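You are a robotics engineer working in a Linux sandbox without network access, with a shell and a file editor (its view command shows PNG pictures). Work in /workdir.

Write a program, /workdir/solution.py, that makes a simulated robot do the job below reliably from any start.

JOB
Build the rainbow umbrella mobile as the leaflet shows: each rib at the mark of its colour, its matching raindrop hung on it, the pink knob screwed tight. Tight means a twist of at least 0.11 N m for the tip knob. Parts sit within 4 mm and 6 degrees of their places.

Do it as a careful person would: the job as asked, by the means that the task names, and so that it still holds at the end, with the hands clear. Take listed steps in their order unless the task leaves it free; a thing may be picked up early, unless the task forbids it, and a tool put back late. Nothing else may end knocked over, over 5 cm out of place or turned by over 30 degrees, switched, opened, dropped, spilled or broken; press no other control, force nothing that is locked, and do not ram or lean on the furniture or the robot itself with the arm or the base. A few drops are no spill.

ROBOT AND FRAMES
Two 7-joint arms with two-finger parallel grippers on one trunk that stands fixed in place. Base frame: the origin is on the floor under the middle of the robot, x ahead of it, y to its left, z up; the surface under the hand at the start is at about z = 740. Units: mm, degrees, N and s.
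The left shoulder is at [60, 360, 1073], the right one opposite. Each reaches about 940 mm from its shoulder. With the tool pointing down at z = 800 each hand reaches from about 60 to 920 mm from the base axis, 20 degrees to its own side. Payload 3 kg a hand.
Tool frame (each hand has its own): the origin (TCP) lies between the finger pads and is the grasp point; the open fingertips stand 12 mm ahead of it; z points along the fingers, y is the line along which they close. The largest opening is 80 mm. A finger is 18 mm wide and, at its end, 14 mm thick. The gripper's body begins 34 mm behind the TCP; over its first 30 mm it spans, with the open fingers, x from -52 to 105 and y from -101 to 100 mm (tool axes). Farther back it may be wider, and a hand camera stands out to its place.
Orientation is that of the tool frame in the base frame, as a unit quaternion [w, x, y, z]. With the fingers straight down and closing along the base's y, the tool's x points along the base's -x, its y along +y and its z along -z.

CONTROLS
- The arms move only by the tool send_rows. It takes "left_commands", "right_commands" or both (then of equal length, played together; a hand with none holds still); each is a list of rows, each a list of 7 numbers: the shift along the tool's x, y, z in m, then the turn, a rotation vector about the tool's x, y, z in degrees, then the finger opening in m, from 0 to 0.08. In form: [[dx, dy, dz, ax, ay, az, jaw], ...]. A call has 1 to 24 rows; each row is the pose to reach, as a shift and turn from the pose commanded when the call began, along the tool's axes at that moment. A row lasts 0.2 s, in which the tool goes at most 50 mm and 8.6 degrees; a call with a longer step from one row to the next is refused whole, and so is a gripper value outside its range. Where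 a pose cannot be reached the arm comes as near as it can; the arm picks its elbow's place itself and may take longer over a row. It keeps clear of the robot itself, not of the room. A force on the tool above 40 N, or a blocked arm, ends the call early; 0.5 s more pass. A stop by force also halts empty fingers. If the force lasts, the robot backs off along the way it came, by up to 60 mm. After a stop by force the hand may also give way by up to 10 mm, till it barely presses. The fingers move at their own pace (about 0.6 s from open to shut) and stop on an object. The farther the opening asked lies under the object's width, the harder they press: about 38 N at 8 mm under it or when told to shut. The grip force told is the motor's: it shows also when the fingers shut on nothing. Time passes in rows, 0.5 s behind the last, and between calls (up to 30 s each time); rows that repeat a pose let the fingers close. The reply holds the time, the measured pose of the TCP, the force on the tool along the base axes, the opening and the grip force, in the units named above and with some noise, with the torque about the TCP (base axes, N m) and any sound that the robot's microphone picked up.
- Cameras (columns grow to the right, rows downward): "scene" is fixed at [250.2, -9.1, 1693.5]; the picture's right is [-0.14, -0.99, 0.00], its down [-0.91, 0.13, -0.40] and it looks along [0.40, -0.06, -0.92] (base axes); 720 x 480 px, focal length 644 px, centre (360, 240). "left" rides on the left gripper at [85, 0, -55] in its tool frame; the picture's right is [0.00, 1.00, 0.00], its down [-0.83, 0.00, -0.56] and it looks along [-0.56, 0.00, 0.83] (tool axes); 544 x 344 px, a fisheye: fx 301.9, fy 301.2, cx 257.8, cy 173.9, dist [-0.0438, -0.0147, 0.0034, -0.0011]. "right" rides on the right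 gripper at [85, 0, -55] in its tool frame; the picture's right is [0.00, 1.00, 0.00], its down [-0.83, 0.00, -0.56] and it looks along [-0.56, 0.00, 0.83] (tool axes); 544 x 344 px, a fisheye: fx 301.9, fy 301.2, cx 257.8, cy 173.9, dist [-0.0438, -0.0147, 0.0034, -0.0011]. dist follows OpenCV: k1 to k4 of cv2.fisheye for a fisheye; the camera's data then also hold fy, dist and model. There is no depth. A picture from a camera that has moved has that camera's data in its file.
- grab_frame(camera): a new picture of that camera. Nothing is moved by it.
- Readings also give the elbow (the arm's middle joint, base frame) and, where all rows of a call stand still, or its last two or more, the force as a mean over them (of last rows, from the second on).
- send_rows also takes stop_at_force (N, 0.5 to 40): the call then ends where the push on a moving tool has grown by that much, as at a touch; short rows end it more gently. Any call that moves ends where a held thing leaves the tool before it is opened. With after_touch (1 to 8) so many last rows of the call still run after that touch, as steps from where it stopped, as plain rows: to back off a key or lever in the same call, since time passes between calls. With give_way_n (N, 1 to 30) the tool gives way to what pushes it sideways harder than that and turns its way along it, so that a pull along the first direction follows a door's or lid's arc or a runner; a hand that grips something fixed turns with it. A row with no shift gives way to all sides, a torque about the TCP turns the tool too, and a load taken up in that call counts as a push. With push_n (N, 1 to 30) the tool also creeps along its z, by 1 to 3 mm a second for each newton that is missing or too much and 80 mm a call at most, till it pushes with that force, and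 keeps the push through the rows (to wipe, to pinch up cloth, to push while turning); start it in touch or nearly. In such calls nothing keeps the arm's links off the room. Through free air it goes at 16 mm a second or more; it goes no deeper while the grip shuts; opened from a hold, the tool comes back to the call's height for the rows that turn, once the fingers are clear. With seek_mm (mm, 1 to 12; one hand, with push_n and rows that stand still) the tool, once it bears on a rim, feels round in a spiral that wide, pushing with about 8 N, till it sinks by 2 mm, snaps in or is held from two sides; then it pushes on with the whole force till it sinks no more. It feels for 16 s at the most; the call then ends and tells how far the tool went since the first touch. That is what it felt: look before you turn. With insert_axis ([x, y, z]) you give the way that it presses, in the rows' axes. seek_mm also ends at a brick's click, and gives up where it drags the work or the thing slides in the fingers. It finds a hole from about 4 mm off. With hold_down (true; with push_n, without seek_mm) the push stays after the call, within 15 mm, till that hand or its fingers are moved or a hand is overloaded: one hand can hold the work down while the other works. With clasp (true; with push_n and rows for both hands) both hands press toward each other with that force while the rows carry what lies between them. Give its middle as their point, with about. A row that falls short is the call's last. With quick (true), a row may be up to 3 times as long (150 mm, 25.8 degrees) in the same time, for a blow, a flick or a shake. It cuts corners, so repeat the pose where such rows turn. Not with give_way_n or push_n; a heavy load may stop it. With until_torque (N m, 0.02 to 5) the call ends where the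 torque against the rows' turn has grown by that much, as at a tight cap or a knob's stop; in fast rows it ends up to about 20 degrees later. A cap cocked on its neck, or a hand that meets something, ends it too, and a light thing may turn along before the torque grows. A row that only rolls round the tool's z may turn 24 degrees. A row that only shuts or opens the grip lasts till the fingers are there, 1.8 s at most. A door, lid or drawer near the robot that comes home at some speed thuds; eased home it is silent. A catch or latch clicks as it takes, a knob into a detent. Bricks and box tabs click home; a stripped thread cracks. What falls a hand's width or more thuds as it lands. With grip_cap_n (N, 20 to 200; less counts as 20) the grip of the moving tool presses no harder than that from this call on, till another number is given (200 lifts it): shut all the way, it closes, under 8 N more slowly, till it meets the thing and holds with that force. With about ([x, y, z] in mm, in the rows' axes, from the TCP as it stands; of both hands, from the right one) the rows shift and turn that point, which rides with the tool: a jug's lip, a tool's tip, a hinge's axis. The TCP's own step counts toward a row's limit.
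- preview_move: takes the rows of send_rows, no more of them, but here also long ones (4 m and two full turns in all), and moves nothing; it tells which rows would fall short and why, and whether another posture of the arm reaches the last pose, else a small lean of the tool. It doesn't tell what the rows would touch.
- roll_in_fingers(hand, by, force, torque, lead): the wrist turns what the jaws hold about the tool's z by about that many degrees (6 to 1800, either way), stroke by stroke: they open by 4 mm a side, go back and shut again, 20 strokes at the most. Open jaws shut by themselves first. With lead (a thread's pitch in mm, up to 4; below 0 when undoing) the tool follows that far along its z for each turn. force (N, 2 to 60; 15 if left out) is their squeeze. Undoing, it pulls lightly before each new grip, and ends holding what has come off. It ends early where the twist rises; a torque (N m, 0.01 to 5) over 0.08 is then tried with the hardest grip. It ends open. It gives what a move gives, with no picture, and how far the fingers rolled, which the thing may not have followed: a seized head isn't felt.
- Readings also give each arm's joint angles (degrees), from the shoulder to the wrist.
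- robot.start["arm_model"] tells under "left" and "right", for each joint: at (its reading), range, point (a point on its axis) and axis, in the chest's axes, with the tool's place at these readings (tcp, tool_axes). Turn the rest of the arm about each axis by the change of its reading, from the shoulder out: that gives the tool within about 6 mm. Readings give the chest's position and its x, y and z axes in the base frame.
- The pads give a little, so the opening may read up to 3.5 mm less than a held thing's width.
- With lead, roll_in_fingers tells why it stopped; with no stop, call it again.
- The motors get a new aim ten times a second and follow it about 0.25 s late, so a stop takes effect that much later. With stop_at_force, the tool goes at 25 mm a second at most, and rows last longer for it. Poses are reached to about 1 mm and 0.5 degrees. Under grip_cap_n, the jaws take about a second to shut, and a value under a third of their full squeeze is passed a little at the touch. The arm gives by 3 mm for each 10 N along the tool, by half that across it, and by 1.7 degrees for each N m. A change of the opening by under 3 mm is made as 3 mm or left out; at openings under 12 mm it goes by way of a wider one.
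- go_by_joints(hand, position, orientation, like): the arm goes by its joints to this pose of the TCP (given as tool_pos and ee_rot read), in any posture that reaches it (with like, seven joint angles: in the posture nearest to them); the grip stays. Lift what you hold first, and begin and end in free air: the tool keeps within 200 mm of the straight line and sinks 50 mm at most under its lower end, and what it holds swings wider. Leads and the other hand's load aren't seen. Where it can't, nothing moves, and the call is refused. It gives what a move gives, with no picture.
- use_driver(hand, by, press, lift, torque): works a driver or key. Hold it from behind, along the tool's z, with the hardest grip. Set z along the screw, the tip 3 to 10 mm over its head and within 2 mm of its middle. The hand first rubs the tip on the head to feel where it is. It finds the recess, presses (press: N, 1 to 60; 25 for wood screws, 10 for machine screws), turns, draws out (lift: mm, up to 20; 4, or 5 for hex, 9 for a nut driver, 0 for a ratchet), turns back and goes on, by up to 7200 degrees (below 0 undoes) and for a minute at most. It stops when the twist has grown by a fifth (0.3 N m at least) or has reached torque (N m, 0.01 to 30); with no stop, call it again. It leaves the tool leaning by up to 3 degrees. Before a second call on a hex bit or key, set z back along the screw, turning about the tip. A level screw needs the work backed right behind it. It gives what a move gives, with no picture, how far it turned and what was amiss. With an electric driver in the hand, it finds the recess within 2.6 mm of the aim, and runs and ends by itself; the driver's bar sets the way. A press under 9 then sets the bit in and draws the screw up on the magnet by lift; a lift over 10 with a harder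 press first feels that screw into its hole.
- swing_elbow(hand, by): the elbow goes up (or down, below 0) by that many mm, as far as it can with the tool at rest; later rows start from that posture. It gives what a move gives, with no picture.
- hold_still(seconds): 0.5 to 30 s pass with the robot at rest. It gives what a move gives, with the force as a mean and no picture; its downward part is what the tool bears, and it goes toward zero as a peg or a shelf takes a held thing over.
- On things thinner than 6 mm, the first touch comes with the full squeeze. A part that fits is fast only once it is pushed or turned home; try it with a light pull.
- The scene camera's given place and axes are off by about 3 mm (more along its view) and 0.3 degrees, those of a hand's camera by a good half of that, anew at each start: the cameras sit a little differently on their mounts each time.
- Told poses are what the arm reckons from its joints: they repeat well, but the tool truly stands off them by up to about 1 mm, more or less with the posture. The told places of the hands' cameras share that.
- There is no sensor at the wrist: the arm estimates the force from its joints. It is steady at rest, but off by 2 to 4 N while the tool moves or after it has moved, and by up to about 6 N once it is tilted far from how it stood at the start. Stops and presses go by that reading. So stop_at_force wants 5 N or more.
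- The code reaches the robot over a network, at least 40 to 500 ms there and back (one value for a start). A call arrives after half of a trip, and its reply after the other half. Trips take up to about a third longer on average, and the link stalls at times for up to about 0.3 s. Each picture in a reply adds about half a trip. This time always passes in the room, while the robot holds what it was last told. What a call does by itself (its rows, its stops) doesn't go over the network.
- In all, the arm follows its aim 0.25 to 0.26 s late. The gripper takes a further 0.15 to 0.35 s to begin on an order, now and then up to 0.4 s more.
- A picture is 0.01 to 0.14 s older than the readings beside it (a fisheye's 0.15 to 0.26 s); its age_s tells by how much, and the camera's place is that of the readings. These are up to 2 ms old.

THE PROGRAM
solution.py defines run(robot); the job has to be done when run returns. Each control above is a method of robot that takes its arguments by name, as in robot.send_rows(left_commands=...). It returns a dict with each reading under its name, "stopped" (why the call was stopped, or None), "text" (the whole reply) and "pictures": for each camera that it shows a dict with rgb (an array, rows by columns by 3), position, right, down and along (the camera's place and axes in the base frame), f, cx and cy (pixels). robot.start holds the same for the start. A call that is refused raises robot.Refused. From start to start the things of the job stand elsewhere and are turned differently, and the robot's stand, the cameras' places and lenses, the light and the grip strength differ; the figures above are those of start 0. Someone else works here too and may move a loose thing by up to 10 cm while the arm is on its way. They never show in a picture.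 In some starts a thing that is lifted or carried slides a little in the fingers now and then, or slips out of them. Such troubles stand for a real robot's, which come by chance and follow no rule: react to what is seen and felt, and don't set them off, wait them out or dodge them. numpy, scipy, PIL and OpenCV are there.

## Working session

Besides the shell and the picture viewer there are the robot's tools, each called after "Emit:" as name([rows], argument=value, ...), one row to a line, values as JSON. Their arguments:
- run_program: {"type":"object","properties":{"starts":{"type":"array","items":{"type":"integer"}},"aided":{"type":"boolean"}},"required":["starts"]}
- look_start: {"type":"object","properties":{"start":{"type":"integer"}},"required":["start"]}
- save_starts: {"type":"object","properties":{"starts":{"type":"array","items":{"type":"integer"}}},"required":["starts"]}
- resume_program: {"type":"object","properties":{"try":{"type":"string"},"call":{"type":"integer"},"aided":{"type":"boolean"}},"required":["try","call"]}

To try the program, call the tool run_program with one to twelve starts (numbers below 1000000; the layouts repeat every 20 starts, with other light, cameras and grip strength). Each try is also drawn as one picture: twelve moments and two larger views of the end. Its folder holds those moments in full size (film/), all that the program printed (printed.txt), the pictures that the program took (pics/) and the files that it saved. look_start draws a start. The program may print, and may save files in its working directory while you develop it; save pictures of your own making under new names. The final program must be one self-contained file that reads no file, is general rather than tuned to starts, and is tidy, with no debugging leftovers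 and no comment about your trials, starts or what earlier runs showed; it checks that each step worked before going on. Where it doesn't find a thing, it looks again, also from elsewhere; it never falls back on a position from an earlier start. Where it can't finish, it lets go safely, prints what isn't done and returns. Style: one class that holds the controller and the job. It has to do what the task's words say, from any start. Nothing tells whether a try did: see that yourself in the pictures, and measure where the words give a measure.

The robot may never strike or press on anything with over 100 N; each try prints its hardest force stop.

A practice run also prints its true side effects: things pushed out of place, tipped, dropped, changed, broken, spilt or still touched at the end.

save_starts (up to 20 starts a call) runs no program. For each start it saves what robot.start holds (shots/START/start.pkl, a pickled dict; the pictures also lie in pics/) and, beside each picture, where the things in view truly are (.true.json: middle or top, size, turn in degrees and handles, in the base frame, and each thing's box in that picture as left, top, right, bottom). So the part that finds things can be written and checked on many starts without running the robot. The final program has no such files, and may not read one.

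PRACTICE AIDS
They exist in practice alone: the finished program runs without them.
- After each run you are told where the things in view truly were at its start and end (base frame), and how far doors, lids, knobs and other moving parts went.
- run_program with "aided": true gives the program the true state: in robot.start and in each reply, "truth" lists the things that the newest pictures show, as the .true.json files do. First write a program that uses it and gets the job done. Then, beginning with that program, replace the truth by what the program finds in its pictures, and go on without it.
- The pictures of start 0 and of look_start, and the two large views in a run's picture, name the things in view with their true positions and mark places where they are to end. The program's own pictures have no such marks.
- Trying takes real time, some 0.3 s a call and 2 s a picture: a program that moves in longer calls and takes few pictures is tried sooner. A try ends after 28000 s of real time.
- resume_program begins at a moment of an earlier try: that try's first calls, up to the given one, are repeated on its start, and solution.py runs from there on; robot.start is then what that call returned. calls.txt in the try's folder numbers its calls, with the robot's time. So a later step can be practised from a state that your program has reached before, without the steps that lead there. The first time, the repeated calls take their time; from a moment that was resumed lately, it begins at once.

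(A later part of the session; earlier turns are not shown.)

```bash
cd /workdir; cat src/1_geometry.py
```

```text
"""Builds the rainbow umbrella mobile: ribs, crown ring, knob, raindrops.

Everything is found with the two hand cameras. Outline models of the parts are fitted to the
edges in the pictures, first coarsely from above and then from close by before each grip and
each placing. Poses are 4 x 4 matrices; units are mm, degrees, N and s.
"""
from collections import Counter, namedtuple

import cv2
import numpy as np
from numpy.linalg import inv, norm
from scipy.optimize import linear_sum_assignment
from scipy.spatial import KDTree
from scipy.spatial.transform import Rotation


# ------------------------------------------------------------------ poses

def shift(x=0.0, y=0.0, z=0.0):
    pose = np.eye(4)
    pose[:3, 3] = x, y, z
    return pose


def turn(x=0.0, y=0.0, z=0.0):
    """The pose turned by the rotation vector x, y, z."""
    pose = np.eye(4)
    pose[:3, :3] = Rotation.from_rotvec([x, y, z], degrees=True).as_matrix()
    return pose


def twist(step):
    return shift(*step[:3]) @ turn(*step[3:])


def untwist(pose):
    return np.r_[pose[:3, 3], Rotation.from_matrix(pose[:3, :3]).as_rotvec(degrees=True)]


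def carry(pose, points):
    return np.asarray(points, float) @ pose[:3, :3].T + pose[:3, 3]


def spot(pose):
    return pose[:3, 3]


def bearing(vector):
    return np.degrees(np.arctan2(vector[1], vector[0]))


def wrap(angle, middle=0.0):
    return (angle - middle + 180.0) % 360.0 - 180.0 + middle


def lean(pose):
    """The angle between a pose's z and the vertical."""
    return np.degrees(np.arccos(np.clip(abs(pose[2, 2]), 0.0, 1.0)))


def unit(vectors):
    return vectors / np.maximum(norm(vectors, axis=-1, keepdims=True), 1e-9)


def arc(x, z, radius, first, last, count):
    angles = np.radians(np.linspace(first, last, count))
    return [(x + radius * np.cos(a), z + radius * np.sin(a)) for a in angles]


DOWN = turn(y=180.0)        # fingers down, hand camera toward the robot


# ------------------------------------------------------------------ shapes
# A shape has edge samples (point, tangent, the normals of the two faces that meet there and
# the outward direction), solids that hide what lies behind them, and points on its skin.

def shape(edges=(), solids=(), skin=()):
    return {"edges": np.array(edges, float).reshape(-1, 5, 3), "solids": list(solids),
            "skin": np.array(skin, float).reshape(-1, 3)}


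def box(low, high):
    """A solid: its pose, its corners and no outline."""
    return np.eye(4), np.minimum(low, high), np.maximum(low, high), None


def prism(loops, half, pose=np.eye(4)):
    """A solid with an outline in x and z (four cells a mm) that reaches `half` along y."""
    low, high = np.min(loops[0], 0), np.max(loops[0], 0)
    cells = np.zeros(np.ceil((high - low)[::-1] * 4 + 1).astype(int), np.uint8)
    cv2.fillPoly(cells, [np.int32(np.round((np.array(p) - low) * 4)) for p in loops], 1)
    return pose, np.array([low[0], -half, low[1]]), np.array([high[0], half, high[1]]), cells


def cylinder(radius, bottom, top):
    return prism([arc(0, 0, radius, 0, 360, 33)], (top - bottom) / 2,
                 shift(z=(top + bottom) / 2) @ turn(x=90))


def along(a, b, step):
    """Points on a line, each in the middle of a piece about `step` long."""
    a, b = np.array(a, float), np.array(b, float)
    count = max(1, round(norm(b - a) / step))
    return [a + (b - a) * (k + 0.5) / count for k in range(count)]


def marking(a, b, outward, facing, step=1.5):
    """Edge samples of a line that shows wherever it isn't hidden."""
    tangent, facing = unit(np.subtract(b, a)), np.array(facing, float)
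    return [(p, tangent, facing, -facing, outward) for p in along(a, b, step)]


def plate(loops, half=2.0):
    """A flat part: an outline (counterclockwise) with holes (clockwise) in x and z."""
    edges, y = [], np.array([0.0, 1.0, 0.0])
    for loop in loops:
        corners = np.array([(x, 0.0, z) for x, z in loop])
        tangents = unit(np.roll(corners, -1, 0) - corners)
        walls = np.cross(y, tangents)
        for k, (a, b) in enumerate(zip(corners, np.roll(corners, -1, 0))):
            for p in along(a, b, 2.0):
                edges += [(p + side * half * y, tangents[k], walls[k], side * y, walls[k] + side * y)
                          for side in (-1, 1)]
            if walls[k] @ tangents[k - 1] > 0.05:
                edges += [(a + part * half * y, y, walls[k - 1], walls[k], walls[k - 1] + walls[k])
                          for part in (-0.45, -0.15, 0.15, 0.45)]
    skin = np.array([edge[0] for edge in edges])[::3]
    return shape(edges, [prism(loops, half)], skin)


def lathe(profile, solids, facets=48):
    """A round part: a profile (radius, height), counterclockwise, turned about z."""
    edges, corners = [], np.array([(r, 0.0, z) for r, z in profile])
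    tangents = unit(np.diff(corners, axis=0))
    walls = np.cross([0.0, 1.0, 0.0], tangents)
    before, after = turn(z=-180 / facets), turn(z=180 / facets)
    for k, wall in enumerate(walls):
        edges += [(p, tangents[k], carry(before, wall), carry(after, wall), wall)
                  for p in along(corners[k], corners[k + 1], 1.5)]
        if k:
            edges.append((corners[k], (0, 1, 0), walls[k - 1], wall, walls[k - 1] + wall))
    edges = np.concatenate([carry(turn(z=360 * k / facets), edges) for k in range(facets)])
    return shape(edges, solids, edges[::7, 0])


def hole_shape():
    """The crown ring's hole, which shows as a darker spot."""
    rim = marking((3.25, -0.5, RING_HEIGHT), (3.25, 0.5, RING_HEIGHT), (1, 0, 0), (0, 0, 1))
    return shape([carry(turn(z=angle), rim) for angle in range(0, 360, 20)])


def ring_shape():
    """The crown ring, from the middle of its bottom."""
    ring = lathe([(0, 0), (RING_RADIUS, 0), (RING_RADIUS, RING_HEIGHT), (0, RING_HEIGHT)],
                 [cylinder(RING_RADIUS - 0.2, 0, RING_HEIGHT - 0.1)])
    return {**ring, "edges": np.concatenate([ring["edges"], hole_shape()["edges"]])}


def hub_shape():
    """The stand, from the middle of its hub's top; x points at the red mark."""
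    up, edges, tones = (0, 0, 1), [], []
    inner, outer, half = SLOT_RADIUS - 6.6, SLOT_RADIUS + 6.6, 2.75
    slot = marking((inner, -1.5, 0), (inner, 1.5, 0), (-1, 0, 0), up, 1.0)
    mark = []
    for side in (-1, 1):
        slot += marking((inner + 1, side * half, 0), (outer - 1, side * half, 0), (0, side, 0), up)
        mark += list(carry(turn(z=side * 21.75), marking((30, 0, 0), (36, 0, 0), (0, side, 0), up)))
    for angle in (-19, -16, -13, -10, 10, 13, 16, 19):
        mark += list(carry(turn(z=angle), marking((28.7, -1, 0), (28.7, 1, 0), (-1, 0, 0), up, 2)))
    for k in range(7):
        edges += list(carry(turn(z=k * SECTOR), slot + mark))
        tones += [DARK] * len(slot) + [k] * len(mark)
    drums = [(65, -88, -74), (38, -16, -0.5), (7, 0, POST_TOP), (2.5, POST_TOP, STUD_TOP)]
    skin = [(x, y, top) for radius, _, top in drums for x, y in arc(0, 0, radius, 0, 352.5, 48)]
    return {**shape(edges, [cylinder(*drum) for drum in drums[1:]], skin), "tones": np.array(tones)}


def pads_shape(opening):
    """The black finger pads in the tool frame."""
    edges, front = [], (1, 0, 0)
    for side in (-1, 1):
        def y(depth):
            return side * (opening / 2 + depth)
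        edges += marking((8.8, y(9.4), -3), (8.8, y(9.4), 9), (0, side, 0), front, 0.8)
        edges += marking((8.8, y(2), 10.45), (8.8, y(8), 10.45), (0, 0, 1), front, 0.8)
        edges += marking((-7, y(8.3), -4.3), (7, y(8.3), -4.3), (0, side, 0), (0, 0, -1), 1.2)
        edges += marking((-8.8, y(2), -4.3), (-8.8, y(7), -4.3), (-1, 0, 0), (0, 0, -1), 0.8)
    return shape(edges)


def hand_shape(opening):
    """The gripper with its camera, as boxes in the tool frame."""
    solids = [box((-27, -102, -130), (27, 102, -34)), box((-53, -22, -130), (0, 22, -42)),
              box((-56, -56, -260), (56, 56, -105))]
    for side in (-1, 1):
        gap = side * opening / 2
        solids += [box((-9.5, gap, -5), (9.5, gap + side * 14.5, 12.5)),
                   box((-10, gap + side * 7, -12), (10, gap + side * 20, -3)),
                   box((-11.5, gap + side * 10, -36), (11.5, gap + side * 26, -12))]
    return shape(solids=solids + [box((30, -19, -110), (106, 19, -38))])


def rack_shape(length, width):
    x, y = np.meshgrid(np.linspace(-length / 2, length / 2, 25), np.linspace(-width / 2, width / 2, 13))
    return shape(solids=[box((-length / 2, -width / 2, -RACK_HEIGHT), (length / 2, width / 2, 0))],
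                 skin=np.stack([x, y, 0 * x], -1))


COLOURS = ("red", "orange", "yellow", "green", "teal", "blue", "purple")   # round the hub
HUES = np.array([1.0, 25.0, 48.0, 117.0, 178.0, 222.0, 268.0, 338.0])      # these and pink
PINK, DARK = 7, 8

TABLE = 740.0
RACK_HEIGHT = 17.0
HUB_TOP = TABLE + 88.0
POST_TOP, RING_SEAT, KNOB_SEAT, STUD_TOP = 57.0, 58.0, 70.0, 79.0      # over the hub
SLOT_RADIUS = 21.0
SECTOR = 360.0 / 7
TAB_DEPTH = 14.0
RING_RADIUS, RING_HEIGHT = 18.5, 12.0

# A rib: from the middle of its tab's root, x toward the hook. A raindrop: from its hole.
RIB_OUTLINE = [(-12, 0), (-6, 0), (-6, -12.6), (-4.6, -TAB_DEPTH), (4.6, -TAB_DEPTH), (6, -12.6), (6, 0),
               (15.4, 0), (18.5, 3.7), (23.2, 6.7), (30, 8.1), (37.3, 7.2), (43, 4.3), (46.4, 0), (49.3, 0),
               (52, 3.4), (57.4, 5.1), (63, 3.9), (66.8, 0), (91.9, 0), (93, 3), (89, 8.4), (86.4, 8.5),
               (85.4, 5), (75.8, 5), (73.4, 13), (70.2, 19.7), (65.2, 26.6), (60.1, 32), (49.9, 39.9),
               (39.6, 45.6), (29.4, 49.9), (19.2, 53), (9, 55.4), (-1.3, 57.1), (-12, 58)]
DROP_OUTLINE = arc(0, -27, 18, 166, 374, 19) + arc(0, 35.5, 2.7, 14, 166, 4)
SHAPES = {
    "rib": plate([RIB_OUTLINE]),
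    "raindrop": plate([DROP_OUTLINE, arc(0, 0, 7.3, 360, 20, 18)]),
    "ring": ring_shape(),
    "knob": lathe([(0, 0), (12.9, 0), (12.9, 12.9), (12, 16.4), (9.1, 20.3), (4.8, 23), (0, 24)],
                  [cylinder(12.7, 0, 13), cylinder(8, 13, 20)]),
    "stand": hub_shape(),
    "rib rack": rack_shape(234, 124),
    "raindrop rack": rack_shape(213, 114),
}
# Where the parts stand in their racks, from the middle of the rack's top.
RACK_PLACES = {
    "rib": [shift(35 * k, -42.5, 0) @ turn(z=90) for k in range(-3, 4)],
    "raindrop": [shift(32 * k, 32 if k % 2 else -32, 30) @ turn(z=-90) for k in range(-3, 4)],
}
```

```bash
cd /workdir; cat src/2_vision.py
```

```text
# ------------------------------------------------------------------ pictures
# A view is a white-balanced picture with its lens and the poses of its camera and its hand.
# A thing is a dict with a shape, a pose and a tone (a colour's index, PINK or DARK).

CAMERA = shift(85.0, 0.0, -54.65) @ turn(y=-34.25) @ turn(z=90.0)      # in the tool frame


def thing(form, pose, tone=None):
    return {"shape": form, "pose": pose, "tone": tone}


def project(view, points):
    """Pixel places of points in a fisheye picture."""
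    x, y, z = np.moveaxis(carry(inv(view["pose"]), points), -1, 0)
    radius = np.maximum(np.hypot(x, y), 1e-9)
    angle = np.minimum(np.arctan2(radius, z), 1.3)
    scale = angle * np.polyval([*view["dist"][::-1], 1.0], angle ** 2) / radius
    return np.stack([x * scale, y * scale], -1) * view["focal"] + view["centre"]


def in_picture(view, pixels, border=4):
    size = np.array(view["rgb"].shape[1::-1])
    return ((pixels > border) & (pixels < size - 1 - border)).all(-1) \
        & (norm(pixels - view["centre"], axis=-1) < 292)


def sample(image, pixels, how=cv2.INTER_LINEAR):
    return cv2.remap(image, pixels.astype(np.float32), None, how, borderMode=cv2.BORDER_REPLICATE)


def hidden(points, eye, things):
    """Which points lie behind the solids of these things, seen from `eye`."""
    behind = np.zeros(len(points), bool)
    for item in things:
        for pose, low, high, cells in item["shape"]["solids"]:
            back = inv(item["pose"] @ pose)
            start, end = carry(back, points), carry(back, eye)
            if np.all((end > low) & (end < high)):
                continue
            ray = end - start + 1e-9
            a, b = (low - start) / ray, (high - start) / ray
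            enter = np.maximum(np.minimum(a, b).max(1), 0.0)
            leave = np.minimum(np.maximum(a, b).min(1), 1.0)
            hit = np.flatnonzero((enter < leave) & ~behind)
            if cells is not None and len(hit):
                parts = np.linspace(enter[hit], leave[hit], 14, axis=1)[..., None]
                inside = start[hit, None] + parts * ray[hit, None]
                index = np.round((inside - low) * 4).astype(int)
                hit = hit[cells[index[..., 2], index[..., 0]].any(1)]
            behind[hit] = True
    return behind


def hue_and_saturation(rgb):
    hsv = cv2.cvtColor(np.clip(rgb, 1.0, None).astype(np.float32), cv2.COLOR_RGB2HSV)
    return hsv[..., 0], hsv[..., 1]


def likeness(rgb, tone):
    """From 0 to 1: how well colours match the hue of a tone."""
    hue, saturation = hue_and_saturation(rgb)
    width = np.array([16.0, 11.0, 13.0, 35.0, 25.0, 22.0, 28.0, 22.0])[tone]
    return np.exp(-(wrap(hue - HUES[tone]) / width) ** 2) * np.clip((saturation - 0.12) / 0.25, 0, 1)


def white_balance(rgb):
    """The colour of the bright, nearly grey and unclipped part of a picture."""
    pixels = cv2.GaussianBlur(rgb.astype(np.float32), (0, 0), 1.0).reshape(-1, 3)
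    pixels = pixels[(pixels.max(1) < 250) & (pixels.min(1) > 0.65 * pixels.max(1))]
    pixels = pixels[pixels.min(1) >= np.percentile(pixels.min(1), 60)]
    return np.median(pixels / pixels.mean(1, keepdims=True), 0)


# ------------------------------------------------------------------ fitting outlines

def match_edges(view, item, reach, others):
    """Looks for a thing's outline within `reach` pixels of where its pose puts it.

    Gives the outline's visible points, the pixels by which each moves across the edge for a mm,
    the distance to the edge found and that edge's weight (0 where there is none).
    """
    form, pose, eye = item["shape"], item["pose"], spot(view["pose"])
    edges = form["edges"] @ pose[:3, :3].T
    edges[:, 0] += spot(pose)
    sight = eye - edges[:, 0]
    keep = (edges[:, 2] * sight).sum(1) * (edges[:, 3] * sight).sum(1) < 0
    keep &= in_picture(view, project(view, edges[:, 0]))
    keep[keep] = ~hidden(edges[keep, 0] + 0.35 * unit(edges[keep, 4]), eye, [item, *others])
    points, tones = edges[keep, 0], np.broadcast_to(form.get("tones", item["tone"]), len(keep))[keep]
    if not len(points):
        return points, points, np.zeros(0), np.zeros(0)
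    pixels = project(view, points)
    slope = np.stack([project(view, points + 0.1 * axis) - pixels for axis in np.eye(3)], 2) * 10
    ahead = unit(np.einsum("nij,nj->ni", slope, edges[keep, 1]))
    across = ahead[:, ::-1] * [1, -1]
    across *= np.sign(np.einsum("ni,nij,nj->n", across, slope, edges[keep, 4]))[:, None]

    steps = np.arange(-reach - 2.0, reach + 2.01, 0.5)
    line = pixels[:, None] + steps[:, None] * across[:, None]
    profile = np.mean([sample(view["rgb"], line + k * ahead[:, None], cv2.INTER_CUBIC)
                       for k in (-0.8, 0.0, 0.8)], 0)
    strength = norm(profile[:, 4:-1] - profile[:, 1:-4], axis=2)
    strength = (strength[:, 1:] + strength[:, :-1]) / 2
    inner, outer = profile[:, :-6], profile[:, 6:]
    dark, tint = (tones == DARK)[:, None], np.minimum(tones, PINK)[:, None]
    darker = (outer.sum(2) - inner.sum(2)) / np.maximum(outer.sum(2), 30.0)
    fitting = np.where(dark, np.clip(2.5 * darker, 0, 1),
                       np.clip(likeness(inner, tint) - 0.8 * likeness(outer, tint), 0, 1))[:, 1:-1]
    before, here, after = strength[:, :-2], strength[:, 1:-1], strength[:, 2:]
    steps = steps[4:-4]
    score = np.sqrt(here) * fitting * ((here >= before) & (here > after) & (here > 7) & (fitting > 0.15))
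    best = (score * (1 - 0.5 * (steps / reach) ** 2)).argmax(1)
    at = np.arange(len(best)), best
    bend = np.minimum(before[at] - 2 * here[at] + after[at], -1e-6)
    offset = steps[best] + np.clip(0.25 * (before[at] - after[at]) / bend, -0.25, 0.25)
    return points, np.einsum("ni,nij->nj", across, slope), offset, np.minimum(score[at] / 3.5, 1.0)


def fit(views, items, slack, others=(), reaches=(6, 4, 2.5, 2), frame=None):
    """Moves things as one body till their outlines lie on the edges in the views.

    `slack` tells how far off the six coordinates of `frame` (else of the first thing) may be.
    Gives the motion in the base frame, the share of the outline found and the points found.
    """
    frame = items[0]["pose"] if frame is None else frame
    stiffness = np.diag(1.0 / np.square(slack))
    step, motion, share, found = np.zeros(6), np.eye(4), 0.0, 0
    for reach in reaches:
        moved = [{**item, "pose": motion @ item["pose"]} for item in items]
        matches = [match_edges(view, item, reach,
                               [*view["hands"], *others, *(m for m in moved if m is not item)])
                   for view in views for item in moved]
        points, slopes, offsets, weights = (np.concatenate(part) for part in zip(*matches))
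        if np.count_nonzero(weights) < 8:
            return motion, 0.0, 0
        now = motion @ frame
        rows = np.hstack([slopes @ now[:3, :3],
                          np.radians(np.cross(points - spot(now), slopes) @ now[:3, :3])])
        change = np.zeros(6)
        for scale in np.geomspace(reach, max(0.5, reach / 4), 8):
            weight = weights / (1 + ((offsets - rows @ change) / scale) ** 2) ** 2
            change = np.linalg.solve(rows.T @ (rows * weight[:, None]) + stiffness,
                                     rows.T @ (weight * offsets) - stiffness @ step)
        step = untwist(twist(step) @ twist(change))
        motion = frame @ twist(step) @ inv(frame)
        found = np.count_nonzero((weights > 0) & (abs(offsets - rows @ change) < 1.0))
        share = found / len(points)
    return motion, share, found


def far_end_shift(view, item):
    """The shift that puts the far end of a held flat part where the hand's camera sees it, if it does."""
    points, slopes, offsets, weights = match_edges(view, item, 9, [])
    across = abs(unit(slopes) @ view["tool"][:3, 1]) < 0.5
    rows = project(view, points)[:, 1]
    end = across & (rows < rows[across].min(initial=1000.0) + 1.5) & (weights > 0.2)
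    if np.count_nonzero(end) < 3:
        return None
    return np.median(slopes[end] * (offsets[end] / norm(slopes[end], axis=1) ** 2)[:, None], 0)


# ------------------------------------------------------------------ searching the table

CELL = 2.0
GRID = np.stack(np.meshgrid(np.arange(280, 960, CELL), np.arange(-660, 420, CELL), indexing="ij"), -1)


def plan(view, height):
    """The picture laid out on a level plane, and where it shows that plane."""
    points = np.dstack([GRID, np.full(GRID.shape[:2], height)])
    pixels, sparse = project(view, points), points[2::4, 2::4]
    behind = hidden(sparse.reshape(-1, 3), spot(view["pose"]), view["hands"]).reshape(sparse.shape[:2])
    behind = cv2.resize(cv2.dilate(behind.astype(np.uint8), np.ones((3, 3))), GRID.shape[1::-1])
    return sample(view["rgb"], pixels), in_picture(view, pixels) & (behind == 0)


def paleness(views, height):
    """Near 0 where some view shows bare table, well below it on dark or coloured things."""
    layers = []
    for view in views:
        rgb, seen = plan(view, height)
        level = np.log(np.maximum(rgb.min(2), 12.0))
        layers.append(np.where(seen, level - np.percentile(level[seen], 75), np.nan))
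    return np.array(layers)


def stencil(mask):
    return (mask / mask.sum()).astype(np.float32)


def offsets_within(radius):
    return np.mgrid[-radius:radius + 1:CELL, -radius:radius + 1:CELL]


def smooth(image, kernel):
    return cv2.filter2D(image.astype(np.float32), -1, kernel.astype(np.float32))


def peaks(score, count, area=True, apart=30):
    """The cells with the highest scores, some way apart."""
    score, cells = np.where(area, score, -np.inf), []
    for _ in range(count):
        cells.append(np.unravel_index(score.argmax(), score.shape))
        score[norm(GRID - GRID[cells[-1]], axis=2) < apart] = -np.inf
    return cells


def rack_guesses(views, form):
    """Dark oblongs of a rack's size with pale table on all four sides."""
    pale = np.nan_to_num(np.fmax.reduce(paleness(views, TABLE + RACK_HEIGHT)), nan=-0.6)
    half, (x, y), scores = form["solids"][0][2], offsets_within(150), []
    yaws = np.arange(-18, 19, 3)
    for yaw in np.radians(yaws):
        u, v = x * np.cos(yaw) + y * np.sin(yaw), y * np.cos(yaw) - x * np.sin(yaw)
        sides = []
        for a, b, length, width in ((u, v, half[0], half[1]), (v, u, half[1], half[0])):
            for sign in (-1, 1):
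                band = (abs(b) < width) & (abs(sign * a - length) < 12)
                sides.append(smooth(pale, stencil(band & (sign * a > length))
                                    - stencil(band & (sign * a < length))))
        scores.append(np.mean(sides, 0) + np.min(sides, 0))
    return [shift(*GRID[cell], TABLE + RACK_HEIGHT) @ turn(z=yaws[np.argmax(scores, 0)[cell]])
            for cell in peaks(np.max(scores, 0), 3)]


def tone_maps(views, height):
    """For each tone, how well the views agree that there is something of it at this height."""
    total, count = 0.0, 0
    for view in views:
        rgb, seen = plan(view, height)
        total, count = total + seen * likeness(rgb, np.arange(8)[:, None, None]), count + seen
    return (total / np.maximum(count, min(2, len(views)))).astype(np.float32)


def pattern_guesses(probes, height, area):
    """Level poses that bring each probe (a map, x, y) onto a high value of its map."""
    best, yaws = np.full(GRID.shape[:2], -np.inf), np.zeros(GRID.shape[:2])
    for yaw in range(0, 360, 5):
        score = sum(np.roll(layer, -np.int32(np.round(carry(turn(z=yaw), (x, y, 0))[:2] / CELL)), (0, 1))
                    for layer, x, y in probes)
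        yaws[score > best] = yaw
        best = np.maximum(best, score)
    return [shift(*GRID[cell], height) @ turn(z=yaws[cell]) for cell in peaks(best, 4, area, 12)]


def stand_guesses(views, area, ribs):
    """Poses at which the hub's marks and the mounted ribs show their colours."""
    probes = []
    for height, radii in ((0, (100, 108)), (20, (50, 84)), (44, (20, 54))):
        maps = [cv2.GaussianBlur(layer, (0, 0), 1.0) for layer in tone_maps(views, HUB_TOP + height)]
        places = [(k, radius, 0) for k in ribs for radius in radii]
        places += [(k, 33, side) for k in range(7) for side in (-14, 14) if height == 0]
        probes += [(maps[k], *carry(turn(z=k * SECTOR + side), (radius, 0, 0))[:2])
                   for k, radius, side in places]
    return pattern_guesses(probes, HUB_TOP, area)


def ring_guesses(views, area):
    """Dark grey discs with pale table all round."""
    x, y = offsets_within(34)
    radius, angle = np.hypot(x, y), np.degrees(np.arctan2(y, x))
    pale = np.nan_to_num(np.fmax.reduce(paleness(views, TABLE + RING_HEIGHT / 2)), nan=-0.6)
    round_it = [smooth(pale, stencil((abs(radius - 27) < 5) & (abs(wrap(angle - a)) < 30)))
                for a in range(0, 360, 60)]
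    score = np.sort(round_it, 0)[1] - smooth(pale, stencil(abs(radius - 11) < 5))
    return [shift(*GRID[cell], TABLE) for cell in peaks(score, 8, area)]


def knob_guesses(views, area):
    """Pink blobs."""
    radius = np.hypot(*offsets_within(30))
    score = smooth(tone_maps(views, TABLE + 12)[PINK], stencil(radius < 11) - stencil(abs(radius - 25) < 4))
    return [shift(*GRID[cell], TABLE) for cell in peaks(score, 4, area)]


def face_tones(views, item, others):
    """How well the visible face of a flat part matches each of the seven colours."""
    outline = item["shape"]["skin"] * [1, 0, 1]
    middle = outline.mean(0) + [0, 0, 12]
    points, votes = carry(item["pose"], middle + 0.75 * (outline - middle)), []
    for view in views:
        pixels = project(view, points)
        seen = in_picture(view, pixels) & ~hidden(points, spot(view["pose"]), [*view["hands"], *others])
        if seen.any():
            votes.append(likeness(sample(view["rgb"], pixels[None, seen]), np.arange(7)[:, None]))
    return np.hstack(votes).mean(1) if votes else np.zeros(7)


def tumbled_guesses(views, item, twins, area):
    """Poses, turned any way, in which a flat part covers the patches of its colour that aren't its twins'."""
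    patches = []
    for view in views:
        strong = np.clip((hue_and_saturation(view["rgb"])[1] - 0.3) / 0.2, 0, 1)
        patch = 1.6 * np.minimum(1.5 * strong * likeness(view["rgb"], item["tone"]), 1.0) - 0.6
        for twin in twins:
            pixels = project(view, carry(twin["pose"], twin["shape"]["skin"]))
            hull = cv2.convexHull(np.int32(pixels))
            cv2.polylines(cv2.fillConvexPoly(patch, hull, 0.0), [hull], True, 0.0, 7)
        patches.append({**view, "rgb": patch.astype(np.float32)})
    _, low, _, cells = item["shape"]["solids"][0]
    z, x = np.nonzero(cells[10::20, 10::20])
    face = np.stack([low[0] + 2.5 + 5 * x, 0 * x, low[2] + 2.5 + 5 * z], 1)
    face = face[::len(face) // 120 + 1]
    middle = face.mean(0)

    def cover(turns, places, blur):
        points = np.einsum("nij,kj->nki", turns.as_matrix(), face - middle) + places[:, None]
        score = -0.05 * len(views) * np.maximum(TABLE - points[..., 2].min(1), 0.0)
        for view in patches:
            pixels = project(view, points)
            values = sample(cv2.GaussianBlur(view["rgb"], (0, 0), blur), pixels) * in_picture(view, pixels)
            score += values.mean(1) * (0.1 + abs((turns.apply([0, 1, 0]) * unit(spot(view["pose"]) - places)).sum(1)))
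        return score

    heights = TABLE + np.array([2.0, 20.0, 45.0, 80.0])
    blobs = [sum(cv2.GaussianBlur(np.maximum(values, 0) * seen, (0, 0), 5.0)
                 for values, seen in (plan(view, height) for view in patches)) for height in heights]
    chance, guesses = np.random.default_rng(0), []
    for cell in peaks(np.max(blobs, 0), 2, area, 50):
        start = np.r_[GRID[cell], heights[np.argmax(blobs, 0)[cell]]]
        turns = Rotation.from_quat(chance.normal(size=(2400, 4)))
        places = start + chance.normal(size=(2400, 3)) * 9.0
        for size, groups in zip(np.geomspace(12.0, 1.0, 10), (60, 60, 40, 30, 20, 15, 10, 8, 6, 4)):
            score = cover(turns, places, 0.5 + size / 4)
            kept = []
            for k in np.argsort(-score)[:600]:
                if len(kept) < groups and (not kept or (turns[kept] * turns[k].inv()).magnitude().min() > 0.4):
                    kept.append(k)
            parents = np.repeat(kept, 900 // len(kept))
            noise = chance.normal(size=(len(parents), 6)) * size * (np.diff(parents, prepend=-1) == 0)[:, None]
            winners = turns[kept], places[kept]
            turns = Rotation.from_rotvec(noise[:, :3], degrees=True) * turns[parents]
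            places = places[parents] + 0.5 * noise[:, 3:]
        guesses += [shift(*place) @ turn(*rotation.as_rotvec(degrees=True)) @ shift(*-middle)
                    for rotation, place in zip(*winners)]
    return guesses
```

```bash
cd /workdir; sed -n 1,430p src/3_job.py
```

```text
# ------------------------------------------------------------------ the job

HANDS = ("left", "right")
OTHER = {"left": "right", "right": "left"}
SIDE = {"left": 1.0, "right": -1.0}
SHOULDER = {"left": np.array([60.0, 360.0]), "right": np.array([60.0, -360.0])}
SHOULDER_HEIGHT = 1073.0
REACH = 722.0               # from a shoulder to its wrist
CLEAR_HEIGHT = 945.0        # above all that stands on the table
ELBOW_ROOM = 178.0          # round the stand's axis, for a hand beside the ribs
TIGHT = 0.11
PITCH = 1.2                 # of the stud's thread
FLAT = ("rib", "raindrop")
RIBS = [colour + " rib" for colour in COLOURS]
RAINDROPS = [colour + " raindrop" for colour in COLOURS]
FITTER = {"rib": "left", "raindrop": "right"}
WRIST_MIDDLE = -45.0        # of the last joint
NOTCH = shift(80.6, 0.0, -2.2)      # a hanging raindrop's hole, in its rib's frame
DROP_LEAN = 15.0
SAG = 1.5                   # of a rib in its slot
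ASKEW = 4.8                 # a raindrop that hangs further from square is hung anew
GENTLY = {"speed": 25.0, "stop_at_force": 8.0}
TRIES = 6


# A grip: the tool in a part's frame, the width between the fingers and what can be done so.
# The part can be fitted as it is held, or passed to the other hand, or only laid out elsewhere.
Grip = namedtuple("Grip", "tool width use")
FIT, PASS, LAY = 0, 1, 2


class Trouble(Exception):
    """A step did not work; `missing` names a thing that has to be looked for."""

    def __init__(self, text, missing=None):
        super().__init__(text)
        self.missing = missing


class Blocked(Trouble):
    """A thing can't be taken as it lies."""


def kind_of(name):
    return name.split()[-1]


def rib_of(raindrop):
    return raindrop.replace("raindrop", "rib")


def slot_pose(stand, colour):
    return stand @ turn(z=colour * SECTOR) @ shift(x=SLOT_RADIUS)


def upright(pose, height):
    return shift(*spot(pose)[:2], height) @ turn(z=bearing(pose[:3, 0]))


def resting(item, pose):
    """The pose of a flat part made level where it nearly is, and lifted out of the table."""
    middle, normal = carry(pose, item["shape"]["skin"].mean(0)), pose[:3, 1] * np.sign(pose[2, 1])
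    if normal[2] > np.cos(np.radians(8.0)):
        pose = shift(*middle) @ turn(*np.degrees(np.cross(normal, (0, 0, 1)))) @ shift(*-middle) @ pose
    return shift(z=max(TABLE - carry(pose, item["shape"]["skin"])[:, 2].min(), 0.0)) @ pose


def by_edge(grip):
    """Whether a tool, given in a flat part's frame, stands square to that part."""
    return abs(grip[1, 2]) > 0.7


def face_grip(x, z, angle, camera=0, use=FIT):
    return Grip(shift(x, 0, z) @ turn(y=angle) @ turn(z=camera) @ turn(x=180), 4.0, use)


def edge_grips(x, z, width, angles, use):
    return [Grip(shift(x, 0, z) @ turn(y=angle) @ turn(z=side) @ turn(y=90) @ shift(z=-10.5), width, use)
            for angle in angles for side in (-90, 90)]


def round_grips(height, width):
    return [Grip(shift(z=height) @ turn(z=angle) @ turn(x=180), width, FIT) for angle in range(0, 360, 15)]


GRIPS = {
    "rib": [Grip(shift(17, 0, 49 + 0.6 * abs(angle)) @ turn(x=180 + angle), 4.0, FIT) for angle in (0, -5, 5)],
    "raindrop": [face_grip(0, 35, 0, camera) for camera in (0, 180)],
    "ring": round_grips(14.5, 36.0),
    "knob": round_grips(16.0, 25.0),
}
# For parts that have fallen.
SPARE_GRIPS = {
    "rib": [face_grip(x, z, angle) for x, z in ((17, 49), (38, 43)) for angle in (-20, 0, 20)]
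    + [face_grip(x, z, angle, 180, PASS) for x, z, angle in ((-10, 12, -90), (-10, 8, -120), (-2, -9, -150))]
    + [face_grip(x, z, angle + more, camera, LAY) for camera in (0, 180) for more in (-25, 0, 25)
       for x, z, angle in ((-6, 52, -30), (55, 33, 40), (86, 3, 100), (50, 5, 170), (0, -8, 200))]
    + edge_grips(0, -13, 12.0, (0, -10, 10), PASS) + edge_grips(0, -13, 12.0, (170, 180, 190), LAY)
    + edge_grips(18, 27.5, 55.0, (78, 90, 102, 258, 270, 282), LAY)
    + edge_grips(88, 4, 8.5, (70, 90, 110, 250, 270, 290), LAY),
    "raindrop": [face_grip(0, 33, angle, camera) for angle in (-22, 22) for camera in (0, 180)]
    + [face_grip(*arc(0, -27, 16, 90 - angle, 0, 1)[0], angle, 180 * (angle < 0), PASS)
       for angle in (-150, -120, -90, 90, 120, 150)]
    + [face_grip(0, 30, angle, camera, LAY) for angle in (-90, -55, 55, 90) for camera in (0, 180)]
    + [face_grip(0, -43, angle, camera, LAY) for angle in (150, 180, 210) for camera in (0, 180)]
    + edge_grips(0, -27, 36.0, (0, -12, 12, -24, 24), PASS) + edge_grips(0, -27, 36.0, (160, 180, 200), LAY)
    + edge_grips(0, 10, 19.0, (0, -14, 14, 166, 180, 194), LAY),
}


def room(tool, opening, points):
    """The least gap between points and the hand as it comes along its z."""
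    points = carry(inv(tool), points)
    gaps = [np.maximum(low - [0, 0, 1000] - points, points - high) for _, low, high, _ in hand_shape(opening)["solids"]]
    return min((norm(np.maximum(gap, 0), axis=1) + np.minimum(gap.max(1), 0)).min() for gap in gaps)


def apart(a, b):
    """The level distance between two poses."""
    return norm(spot(a)[:2] - spot(b)[:2])


class MobileBuilder:
    def __init__(self, robot):
        self.robot = robot
        self.readings = dict(robot.start)
        self.opening = {hand: 80.0 for hand in HANDS}
        self.mount = {}             # hand: the correction of its camera's place
        self.white = {}
        self.overviews = 0
        self.troubled = False
        self.things = {}
        self.racked = set()         # the flat parts that stand untouched in their racks
        self.lost = set()           # what has to be looked for before it is used
        self.held = {}              # hand: the name of what it holds, and the tool in that thing's frame
        self.grip = {}              # hand: the grip that it last shut with
        self.squeezed = {}          # hand: its width when its hold was last checked
        self.mounted = ["stand"]    # the stand and all that is on it
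        self.area = None            # the cells of the table round the racks
        self.site = None            # where the mobile is built
        self.vacated = {}           # hand: where its tool last took a part
        self.tried = Counter()      # the grips tried on parts that have gone astray

    # -------------------------------------------------------------- moving

    def tool(self, hand):
        w, x, y, z = self.readings[hand + "_ee_rot"]
        pose = shift(*self.readings[hand + "_tool_pos"])
        pose[:3, :3] = Rotation.from_quat([x, y, z, w]).as_matrix()
        return pose

    def width(self, hand):
        return self.readings[hand + "_grip_width"]

    def pose(self, name):
        return self.things[name]["pose"]

    def set_pose(self, name, pose):
        motion = pose @ inv(self.pose(name))
        for key in self.body(name):
            self.things[key]["pose"] = motion @ self.pose(key)

    def call(self, control, **arguments):
        reply = getattr(self.robot, control)(**arguments)
        self.readings.update(reply)
        for hand, (name, grip) in self.held.items():
            self.set_pose(name, self.tool(hand) @ inv(grip))
        return reply

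    def wrist(self, hand, pose):
        """The middle of the wrist's range at this place, as a turn about the vertical."""
        return bearing(spot(pose)[:2] - SHOULDER[hand]) - 57.0 * SIDE[hand]

    def yaw(self, hand, pose):
        return wrap(bearing(pose[:3, 1]) - 90.0, self.wrist(hand, pose))

    def strain(self, hand, pose):
        """Below 1 where the arm reaches a pose, and the smaller the more easily."""
        x, y, z = carry(inv(pose @ shift(z=-210.0)), [*SHOULDER[hand], SHOULDER_HEIGHT])
        return max(np.hypot(np.hypot(x, y) - 88.0, z) / REACH,
                   abs(self.yaw(hand, pose) - self.wrist(hand, pose)) / 165.0)

    def send(self, hand, poses, start=None, **options):
        """Plays poses as rows; tells whether they all ran."""
        start = self.tool(hand) if start is None else start
        rows = [[*(step[:3] / 1000), *step[3:], self.opening[hand] / 1000]
                for step in (untwist(inv(start) @ pose) for pose in poses)]
        reply = self.call("send_rows", **{hand + "_commands": np.array(rows).tolist()}, **options)
        miss = untwist(inv(poses[-1]) @ self.tool(hand))
        return not reply["stopped"] and norm(miss[:3]) < 12.0 and norm(miss[3:]) < 4.0

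    def leg(self, hand, start, goal, speed):
        """The poses of a straight move that eases in and out."""
        swing = self.yaw(hand, goal) - self.yaw(hand, start)
        tilt = untwist(inv(start) @ turn(z=-swing) @ goal)[3:]
        way = spot(goal) - spot(start)
        count = int(max(norm(way) / (0.2 * speed), (abs(swing) + norm(tilt)) / 8.2) + 2.0)
        pace = np.minimum(np.minimum(np.arange(1, count + 1), np.arange(count, 0, -1)) / 2.0, 1.0)
        return [shift(*(spot(start) + part * way)) @ turn(z=part * swing) @ shift(*-spot(start))
                @ start @ turn(*(part * tilt)) for part in np.cumsum(pace) / pace.sum()]

    def move(self, hand, *goals, speed=220.0, **options):
        """Goes through the goals on straight ways; tells whether the hand got there."""
        poses = [self.tool(hand)]
        for goal in goals:
            poses += self.leg(hand, poses[-1], goal, speed)
        poses.append(poses[-1])
        for chunk in np.array_split(np.arange(1, len(poses)), int(np.ceil((len(poses) - 1) / 21))):
            if not self.send(hand, [poses[k] for k in chunk], poses[chunk[0] - 1], **options):
                return False
        return True

    def go(self, hand, *goals, **options):
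        if not self.move(hand, *goals, **options):
            raise Trouble(f"the {hand} hand did not get where it should")

    def slide(self, hand, place, **options):
        """Shifts the held part to a place without turning it; tells whether it got there."""
        way = spot(place) - spot(self.pose(self.held[hand][0]))
        return self.move(hand, shift(*way) @ self.tool(hand), **options)

    def settle(self, hand, pose):
        """Brings the held part to a pose in free air and makes up for what the arm falls short."""
        self.go(hand, self.tool_for(hand, pose), **GENTLY)
        for _ in range(2):
            if norm(spot(pose) - spot(self.pose(self.held[hand][0]))) > 0.6:
                self.slide(hand, pose)

    def rise(self, hand, height):
        self.go(hand, self.tool(hand) @ shift(z=-height), speed=70.0)

    def over(self, hand, pose):
        """The pose lifted till the hand and its load clear all that is on the table."""
        points = [(0, 0, 15), (0, 102, -34), (0, -102, -34), (106, 0, -38)]
        if hand in self.held:
            name, grip = self.held[hand]
            points += list(carry(inv(grip), self.things[name]["shape"]["skin"])) * (kind_of(name) in FLAT)
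        return shift(z=max(CLEAR_HEIGHT - carry(pose, points)[:, 2].min(), 0.0)) @ pose

    def straighten(self, hand):
        """Keeps the elbow in the arm's upright plane, away from the room to either side."""
        joints = self.readings[hand + "_joint angles"]
        if abs(joints[2]) > 15.0:
            toward = bearing(spot(self.tool(hand) @ shift(z=-210.0))[:2] - SHOULDER[hand])
            like = [float(-SIDE[hand] * toward), joints[1], 0.0, joints[3], 0.0, joints[5], joints[6]]
            self.call("go_by_joints", hand=hand, position=list(self.readings[hand + "_tool_pos"]),
                      orientation=list(self.readings[hand + "_ee_rot"]), like=like)

    def travel(self, hand, goal, **descent):
        """Up, across and down."""
        for pose in (self.tool(hand), goal):
            corner = self.over(hand, pose)
            if norm(untwist(inv(self.tool(hand)) @ corner)) > 3.0:
                self.go(hand, corner)
            self.straighten(hand)
        if corner[2, 3] > goal[2, 3]:
            self.go(hand, goal, **descent)

    def rest(self, hand):
        right = -355.0 if self.site is None else self.site[1, 3] - 320.0
        return {"left": shift(340.0, 340.0, 1130.0), "right": shift(470.0, right, 1080.0)}[hand] @ DOWN

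    def park(self, hand):
        if apart(self.tool(hand), self.rest(hand)) > 30.0:
            self.travel(hand, self.rest(hand))

    def roll(self, hand, angle):
        """Turns the hand about its own axis."""
        parts = (1 - np.cos(np.linspace(0.0, np.pi, int(abs(angle) / 12.0) + 5))) / 2
        if not self.send(hand, [self.tool(hand) @ turn(z=angle * part) for part in parts[1:]]):
            raise Trouble(f"the {hand} wrist did not turn")

    def set_fingers(self, hand, opening):
        self.opening[hand] = opening
        self.send(hand, [self.tool(hand)] * 2)

    def hold(self, hand, name):
        """Notes that the hand holds a thing, which the fingers have centred between them."""
        pose = inv(self.tool(hand)) @ self.pose(name)
        if not by_edge(inv(pose)):
            normal = pose[:3, 1] if kind_of(name) in FLAT else unit(np.cross(pose[:3, 2], (1, 0, 0)))
            square = turn(*np.degrees(np.cross(normal, (0, np.sign(normal[1]), 0))))
            pose = shift(pose[0, 3], 0.0, pose[2, 3]) @ square @ shift(*-spot(pose)) @ pose
        self.held[hand], self.squeezed[hand] = (name, inv(pose)), self.width(hand)
        self.set_pose(name, self.tool(hand) @ pose)

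    def holder(self, name):
        return next((hand for hand, (key, _) in self.held.items() if key == name), None)

    def release(self, hand, opening):
        self.held.pop(hand, None)
        self.set_fingers(hand, opening)

    def tool_for(self, hand, pose):
        """Where the tool has to be for the part that it holds to be at `pose`."""
        return pose @ self.held[hand][1]

    def skin(self, names):
        return np.vstack([carry(self.pose(name), self.things[name]["shape"]["skin"]) for name in names])

    def body(self, name):
        """The things that move with a thing."""
        return self.mounted if name == "stand" else [name]

    def surroundings(self, name):
        return self.skin([key for key in self.things if key not in self.body(name)])

    def overreach(self, pose):
        """How far the hand goes behind the racks, where the leaflet leans back, or far to their sides."""
        x, y, z = carry(pose, [(0, 101, -36), (0, -101, -36), (106, 0, -38), (-53, 0, -42)]).T
        behind = x - self.pose("rib rack")[0, 3] - 0.65 * (z - TABLE) - 125.0
        right = self.pose("raindrop rack")[1, 3] - 240.0 - y
        left = np.minimum(y - self.pose("rib rack")[1, 3] - 150.0, TABLE + 150.0 - z)
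        return max(behind.max(), right.max(), 5.0 * left.max(), 0.0)

    # -------------------------------------------------------------- seeing

    def look(self, hand):
        picture = self.call("grab_frame", camera=hand)["pictures"][hand]
        u, _, v = np.linalg.svd(np.array([picture["right"], picture["down"], picture["along"]]).T)
        told = shift(*picture["position"])
        told[:3, :3] = u @ v
        tool = told @ inv(CAMERA)
        if hand not in self.white:
            self.white[hand] = white_balance(picture["rgb"])
        return {"rgb": (picture["rgb"] / self.white[hand]).astype(np.float32),
                "pose": tool @ self.mount.get(hand, np.eye(4)) @ CAMERA, "tool": tool, "hand": hand,
                "opening": self.width(hand), "focal": np.array([picture["f"], picture["fy"]]),
                "centre": np.array([picture["cx"], picture["cy"]]) - 0.5, "dist": list(picture["dist"]),
                "hands": [thing(hand_shape(self.width(h)), self.tool(h)) for h in HANDS]}

    def calibrate(self, hand, views):
        """Finds how the camera sits on the hand from the finger pads in its pictures."""
        own = [{**view, "pose": CAMERA, "hands": []} for view in views]
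        motion, share, _ = fit(own, [thing(pads_shape(views[0]["opening"]), np.eye(4), DARK)],
                               [2, 2, 2, 0.2, 0.2, 0.2], reaches=(12, 8, 4, 2, 2), frame=shift(*spot(CAMERA)))
        if share < 0.5:
            raise Trouble(f"the {hand} camera does not show its fingers")
        self.mount[hand] = inv(motion)
        for view in views:
            view["pose"] = view["tool"] @ self.mount[hand] @ CAMERA

    def match(self, views, names, slack, guess=None, **options):
        """Fits known things as one body; gives the first one's pose, the share and the points found."""
        guess = self.pose(names[0]) if guess is None else guess
        step = guess @ inv(self.pose(names[0]))
        items = [{**self.things[name], "pose": step @ self.pose(name)} for name in names]
        others = [item for name, item in self.things.items() if name not in names]
        motion, share, found = fit(views, items, slack, others, **options)
        return motion @ guess, share, found

    def locate(self, views, name, slack, least=0.6, **options):
        """Corrects the pose of a thing that is about where it is thought to be; tells whether it is."""
        pose, share, _ = self.match(views, self.body(name), slack, **options)
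        if share > least:
            self.set_pose(name, pose)
        return share > least

    def find_rack(self, views, kind):
        best = 0.0, None, None
        for guess in rack_guesses(views, SHAPES[kind + " rack"]):
            parts = [thing(SHAPES[kind], guess @ place) for place in RACK_PLACES[kind]]
            votes = np.array([face_tones(views, part, [p for p in parts if p is not part]) for part in parts])
            for part, tone in zip(parts, linear_sum_assignment(-votes)[1]):
                part["tone"] = tone
            motion, share, _ = fit(views, parts, [6, 6, 1, 0.1, 0.1, 3], reaches=(8, 6, 4, 3, 2), frame=guess)
            if share > best[0]:
                best = share, motion @ guess, [{**part, "pose": motion @ part["pose"]} for part in parts]
        share, rack, parts = best
        if share > 0.4:
            self.things[kind + " rack"] = thing(SHAPES[kind + " rack"], rack)
            for part in parts:
                self.things[f"{COLOURS[part['tone']]} {kind}"] = part
                self.racked.add(f"{COLOURS[part['tone']]} {kind}")
        return share > 0.4

    def find(self, views, name, least=0.55):
        """Searches all that the views show for a thing; tells whether it is there."""
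        item = self.things.setdefault(name, thing(SHAPES[kind_of(name)], np.eye(4),
                                                  {"ring": DARK, "knob": PINK}.get(name)))
        names, slack, reaches = [name], [8, 8, 0.3, 0.1, 0.1, 0.1], (14, 9, 6, 4, 2.5, 2)
        if name == "stand":
            ribs = [self.things[key]["tone"] for key in self.mounted if kind_of(key) == "rib"]
            names, guesses, slack = self.mounted, stand_guesses(views, self.area, ribs), [*slack[:5], 6]
        elif kind_of(name) in FLAT:
            twins = [other for other in self.things.values() if other is not item and other["tone"] == item["tone"]]
            guesses = [item["pose"], *tumbled_guesses(views, item, twins, self.area)]
            slack, reaches = [4, 4, 4, 6, 6, 6], (8, 5, 3, 2, 2)
        else:
            guesses = {"ring": ring_guesses, "knob": knob_guesses}[name](views, self.area)
        matches = [self.match(views, names, slack, guess, reaches=reaches) for guess in guesses]
        pose, share, found = max(matches, key=lambda match: match[1] * match[2] * (match[1] > least))
        if share > least and found > 30:
            self.set_pose(name, resting(item, pose) if kind_of(name) in FLAT else upright(pose, guesses[0][2, 3]))
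        return share > least and found > 30

    def overview(self):
        """Pictures of the whole table from both hands, from other places each time."""
        views, aside = [], shift(*[(0, 0), (45, -50), (-40, 45)][self.overviews % 3])
        self.overviews += 1
        for hand, y in (("left", 110.0), ("right", -230.0)):
            self.park(OTHER[hand])
            self.opening[hand] = 0.0 if hand in self.held else 80.0
            own = []
            for x, tilt in ((540.0, 0.0), (620.0, 28.0)):
                self.travel(hand, aside @ shift(x, y, 1060.0) @ turn(y=tilt) @ DOWN)
                own.append(self.look(hand))
            if hand not in self.mount:
                self.calibrate(hand, own)
            views += own
        return views

    def views_round(self, place):
        """Pictures of a place from several sides."""
        hand = min(HANDS, key=lambda hand: (hand in self.held, norm(spot(place)[:2] - SHOULDER[hand])))
        self.park(OTHER[hand])
        self.opening[hand] = 0.0 if hand in self.held else 80.0
        views = []
        for angle in (-120.0, -40.0, 40.0, 120.0):
            pose = shift(*spot(place)[:2], 965.0) @ turn(z=self.wrist(hand, place) + angle) @ shift(x=-40.0) @ DOWN
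            if self.strain(hand, pose) < 1.0:
                self.travel(hand, self.over(hand, pose))
                views.append(self.look(hand))
        return views

    def search(self, name):
        """Looks for a lost thing round its last place, then all over the table."""
        def find_near(least):
```

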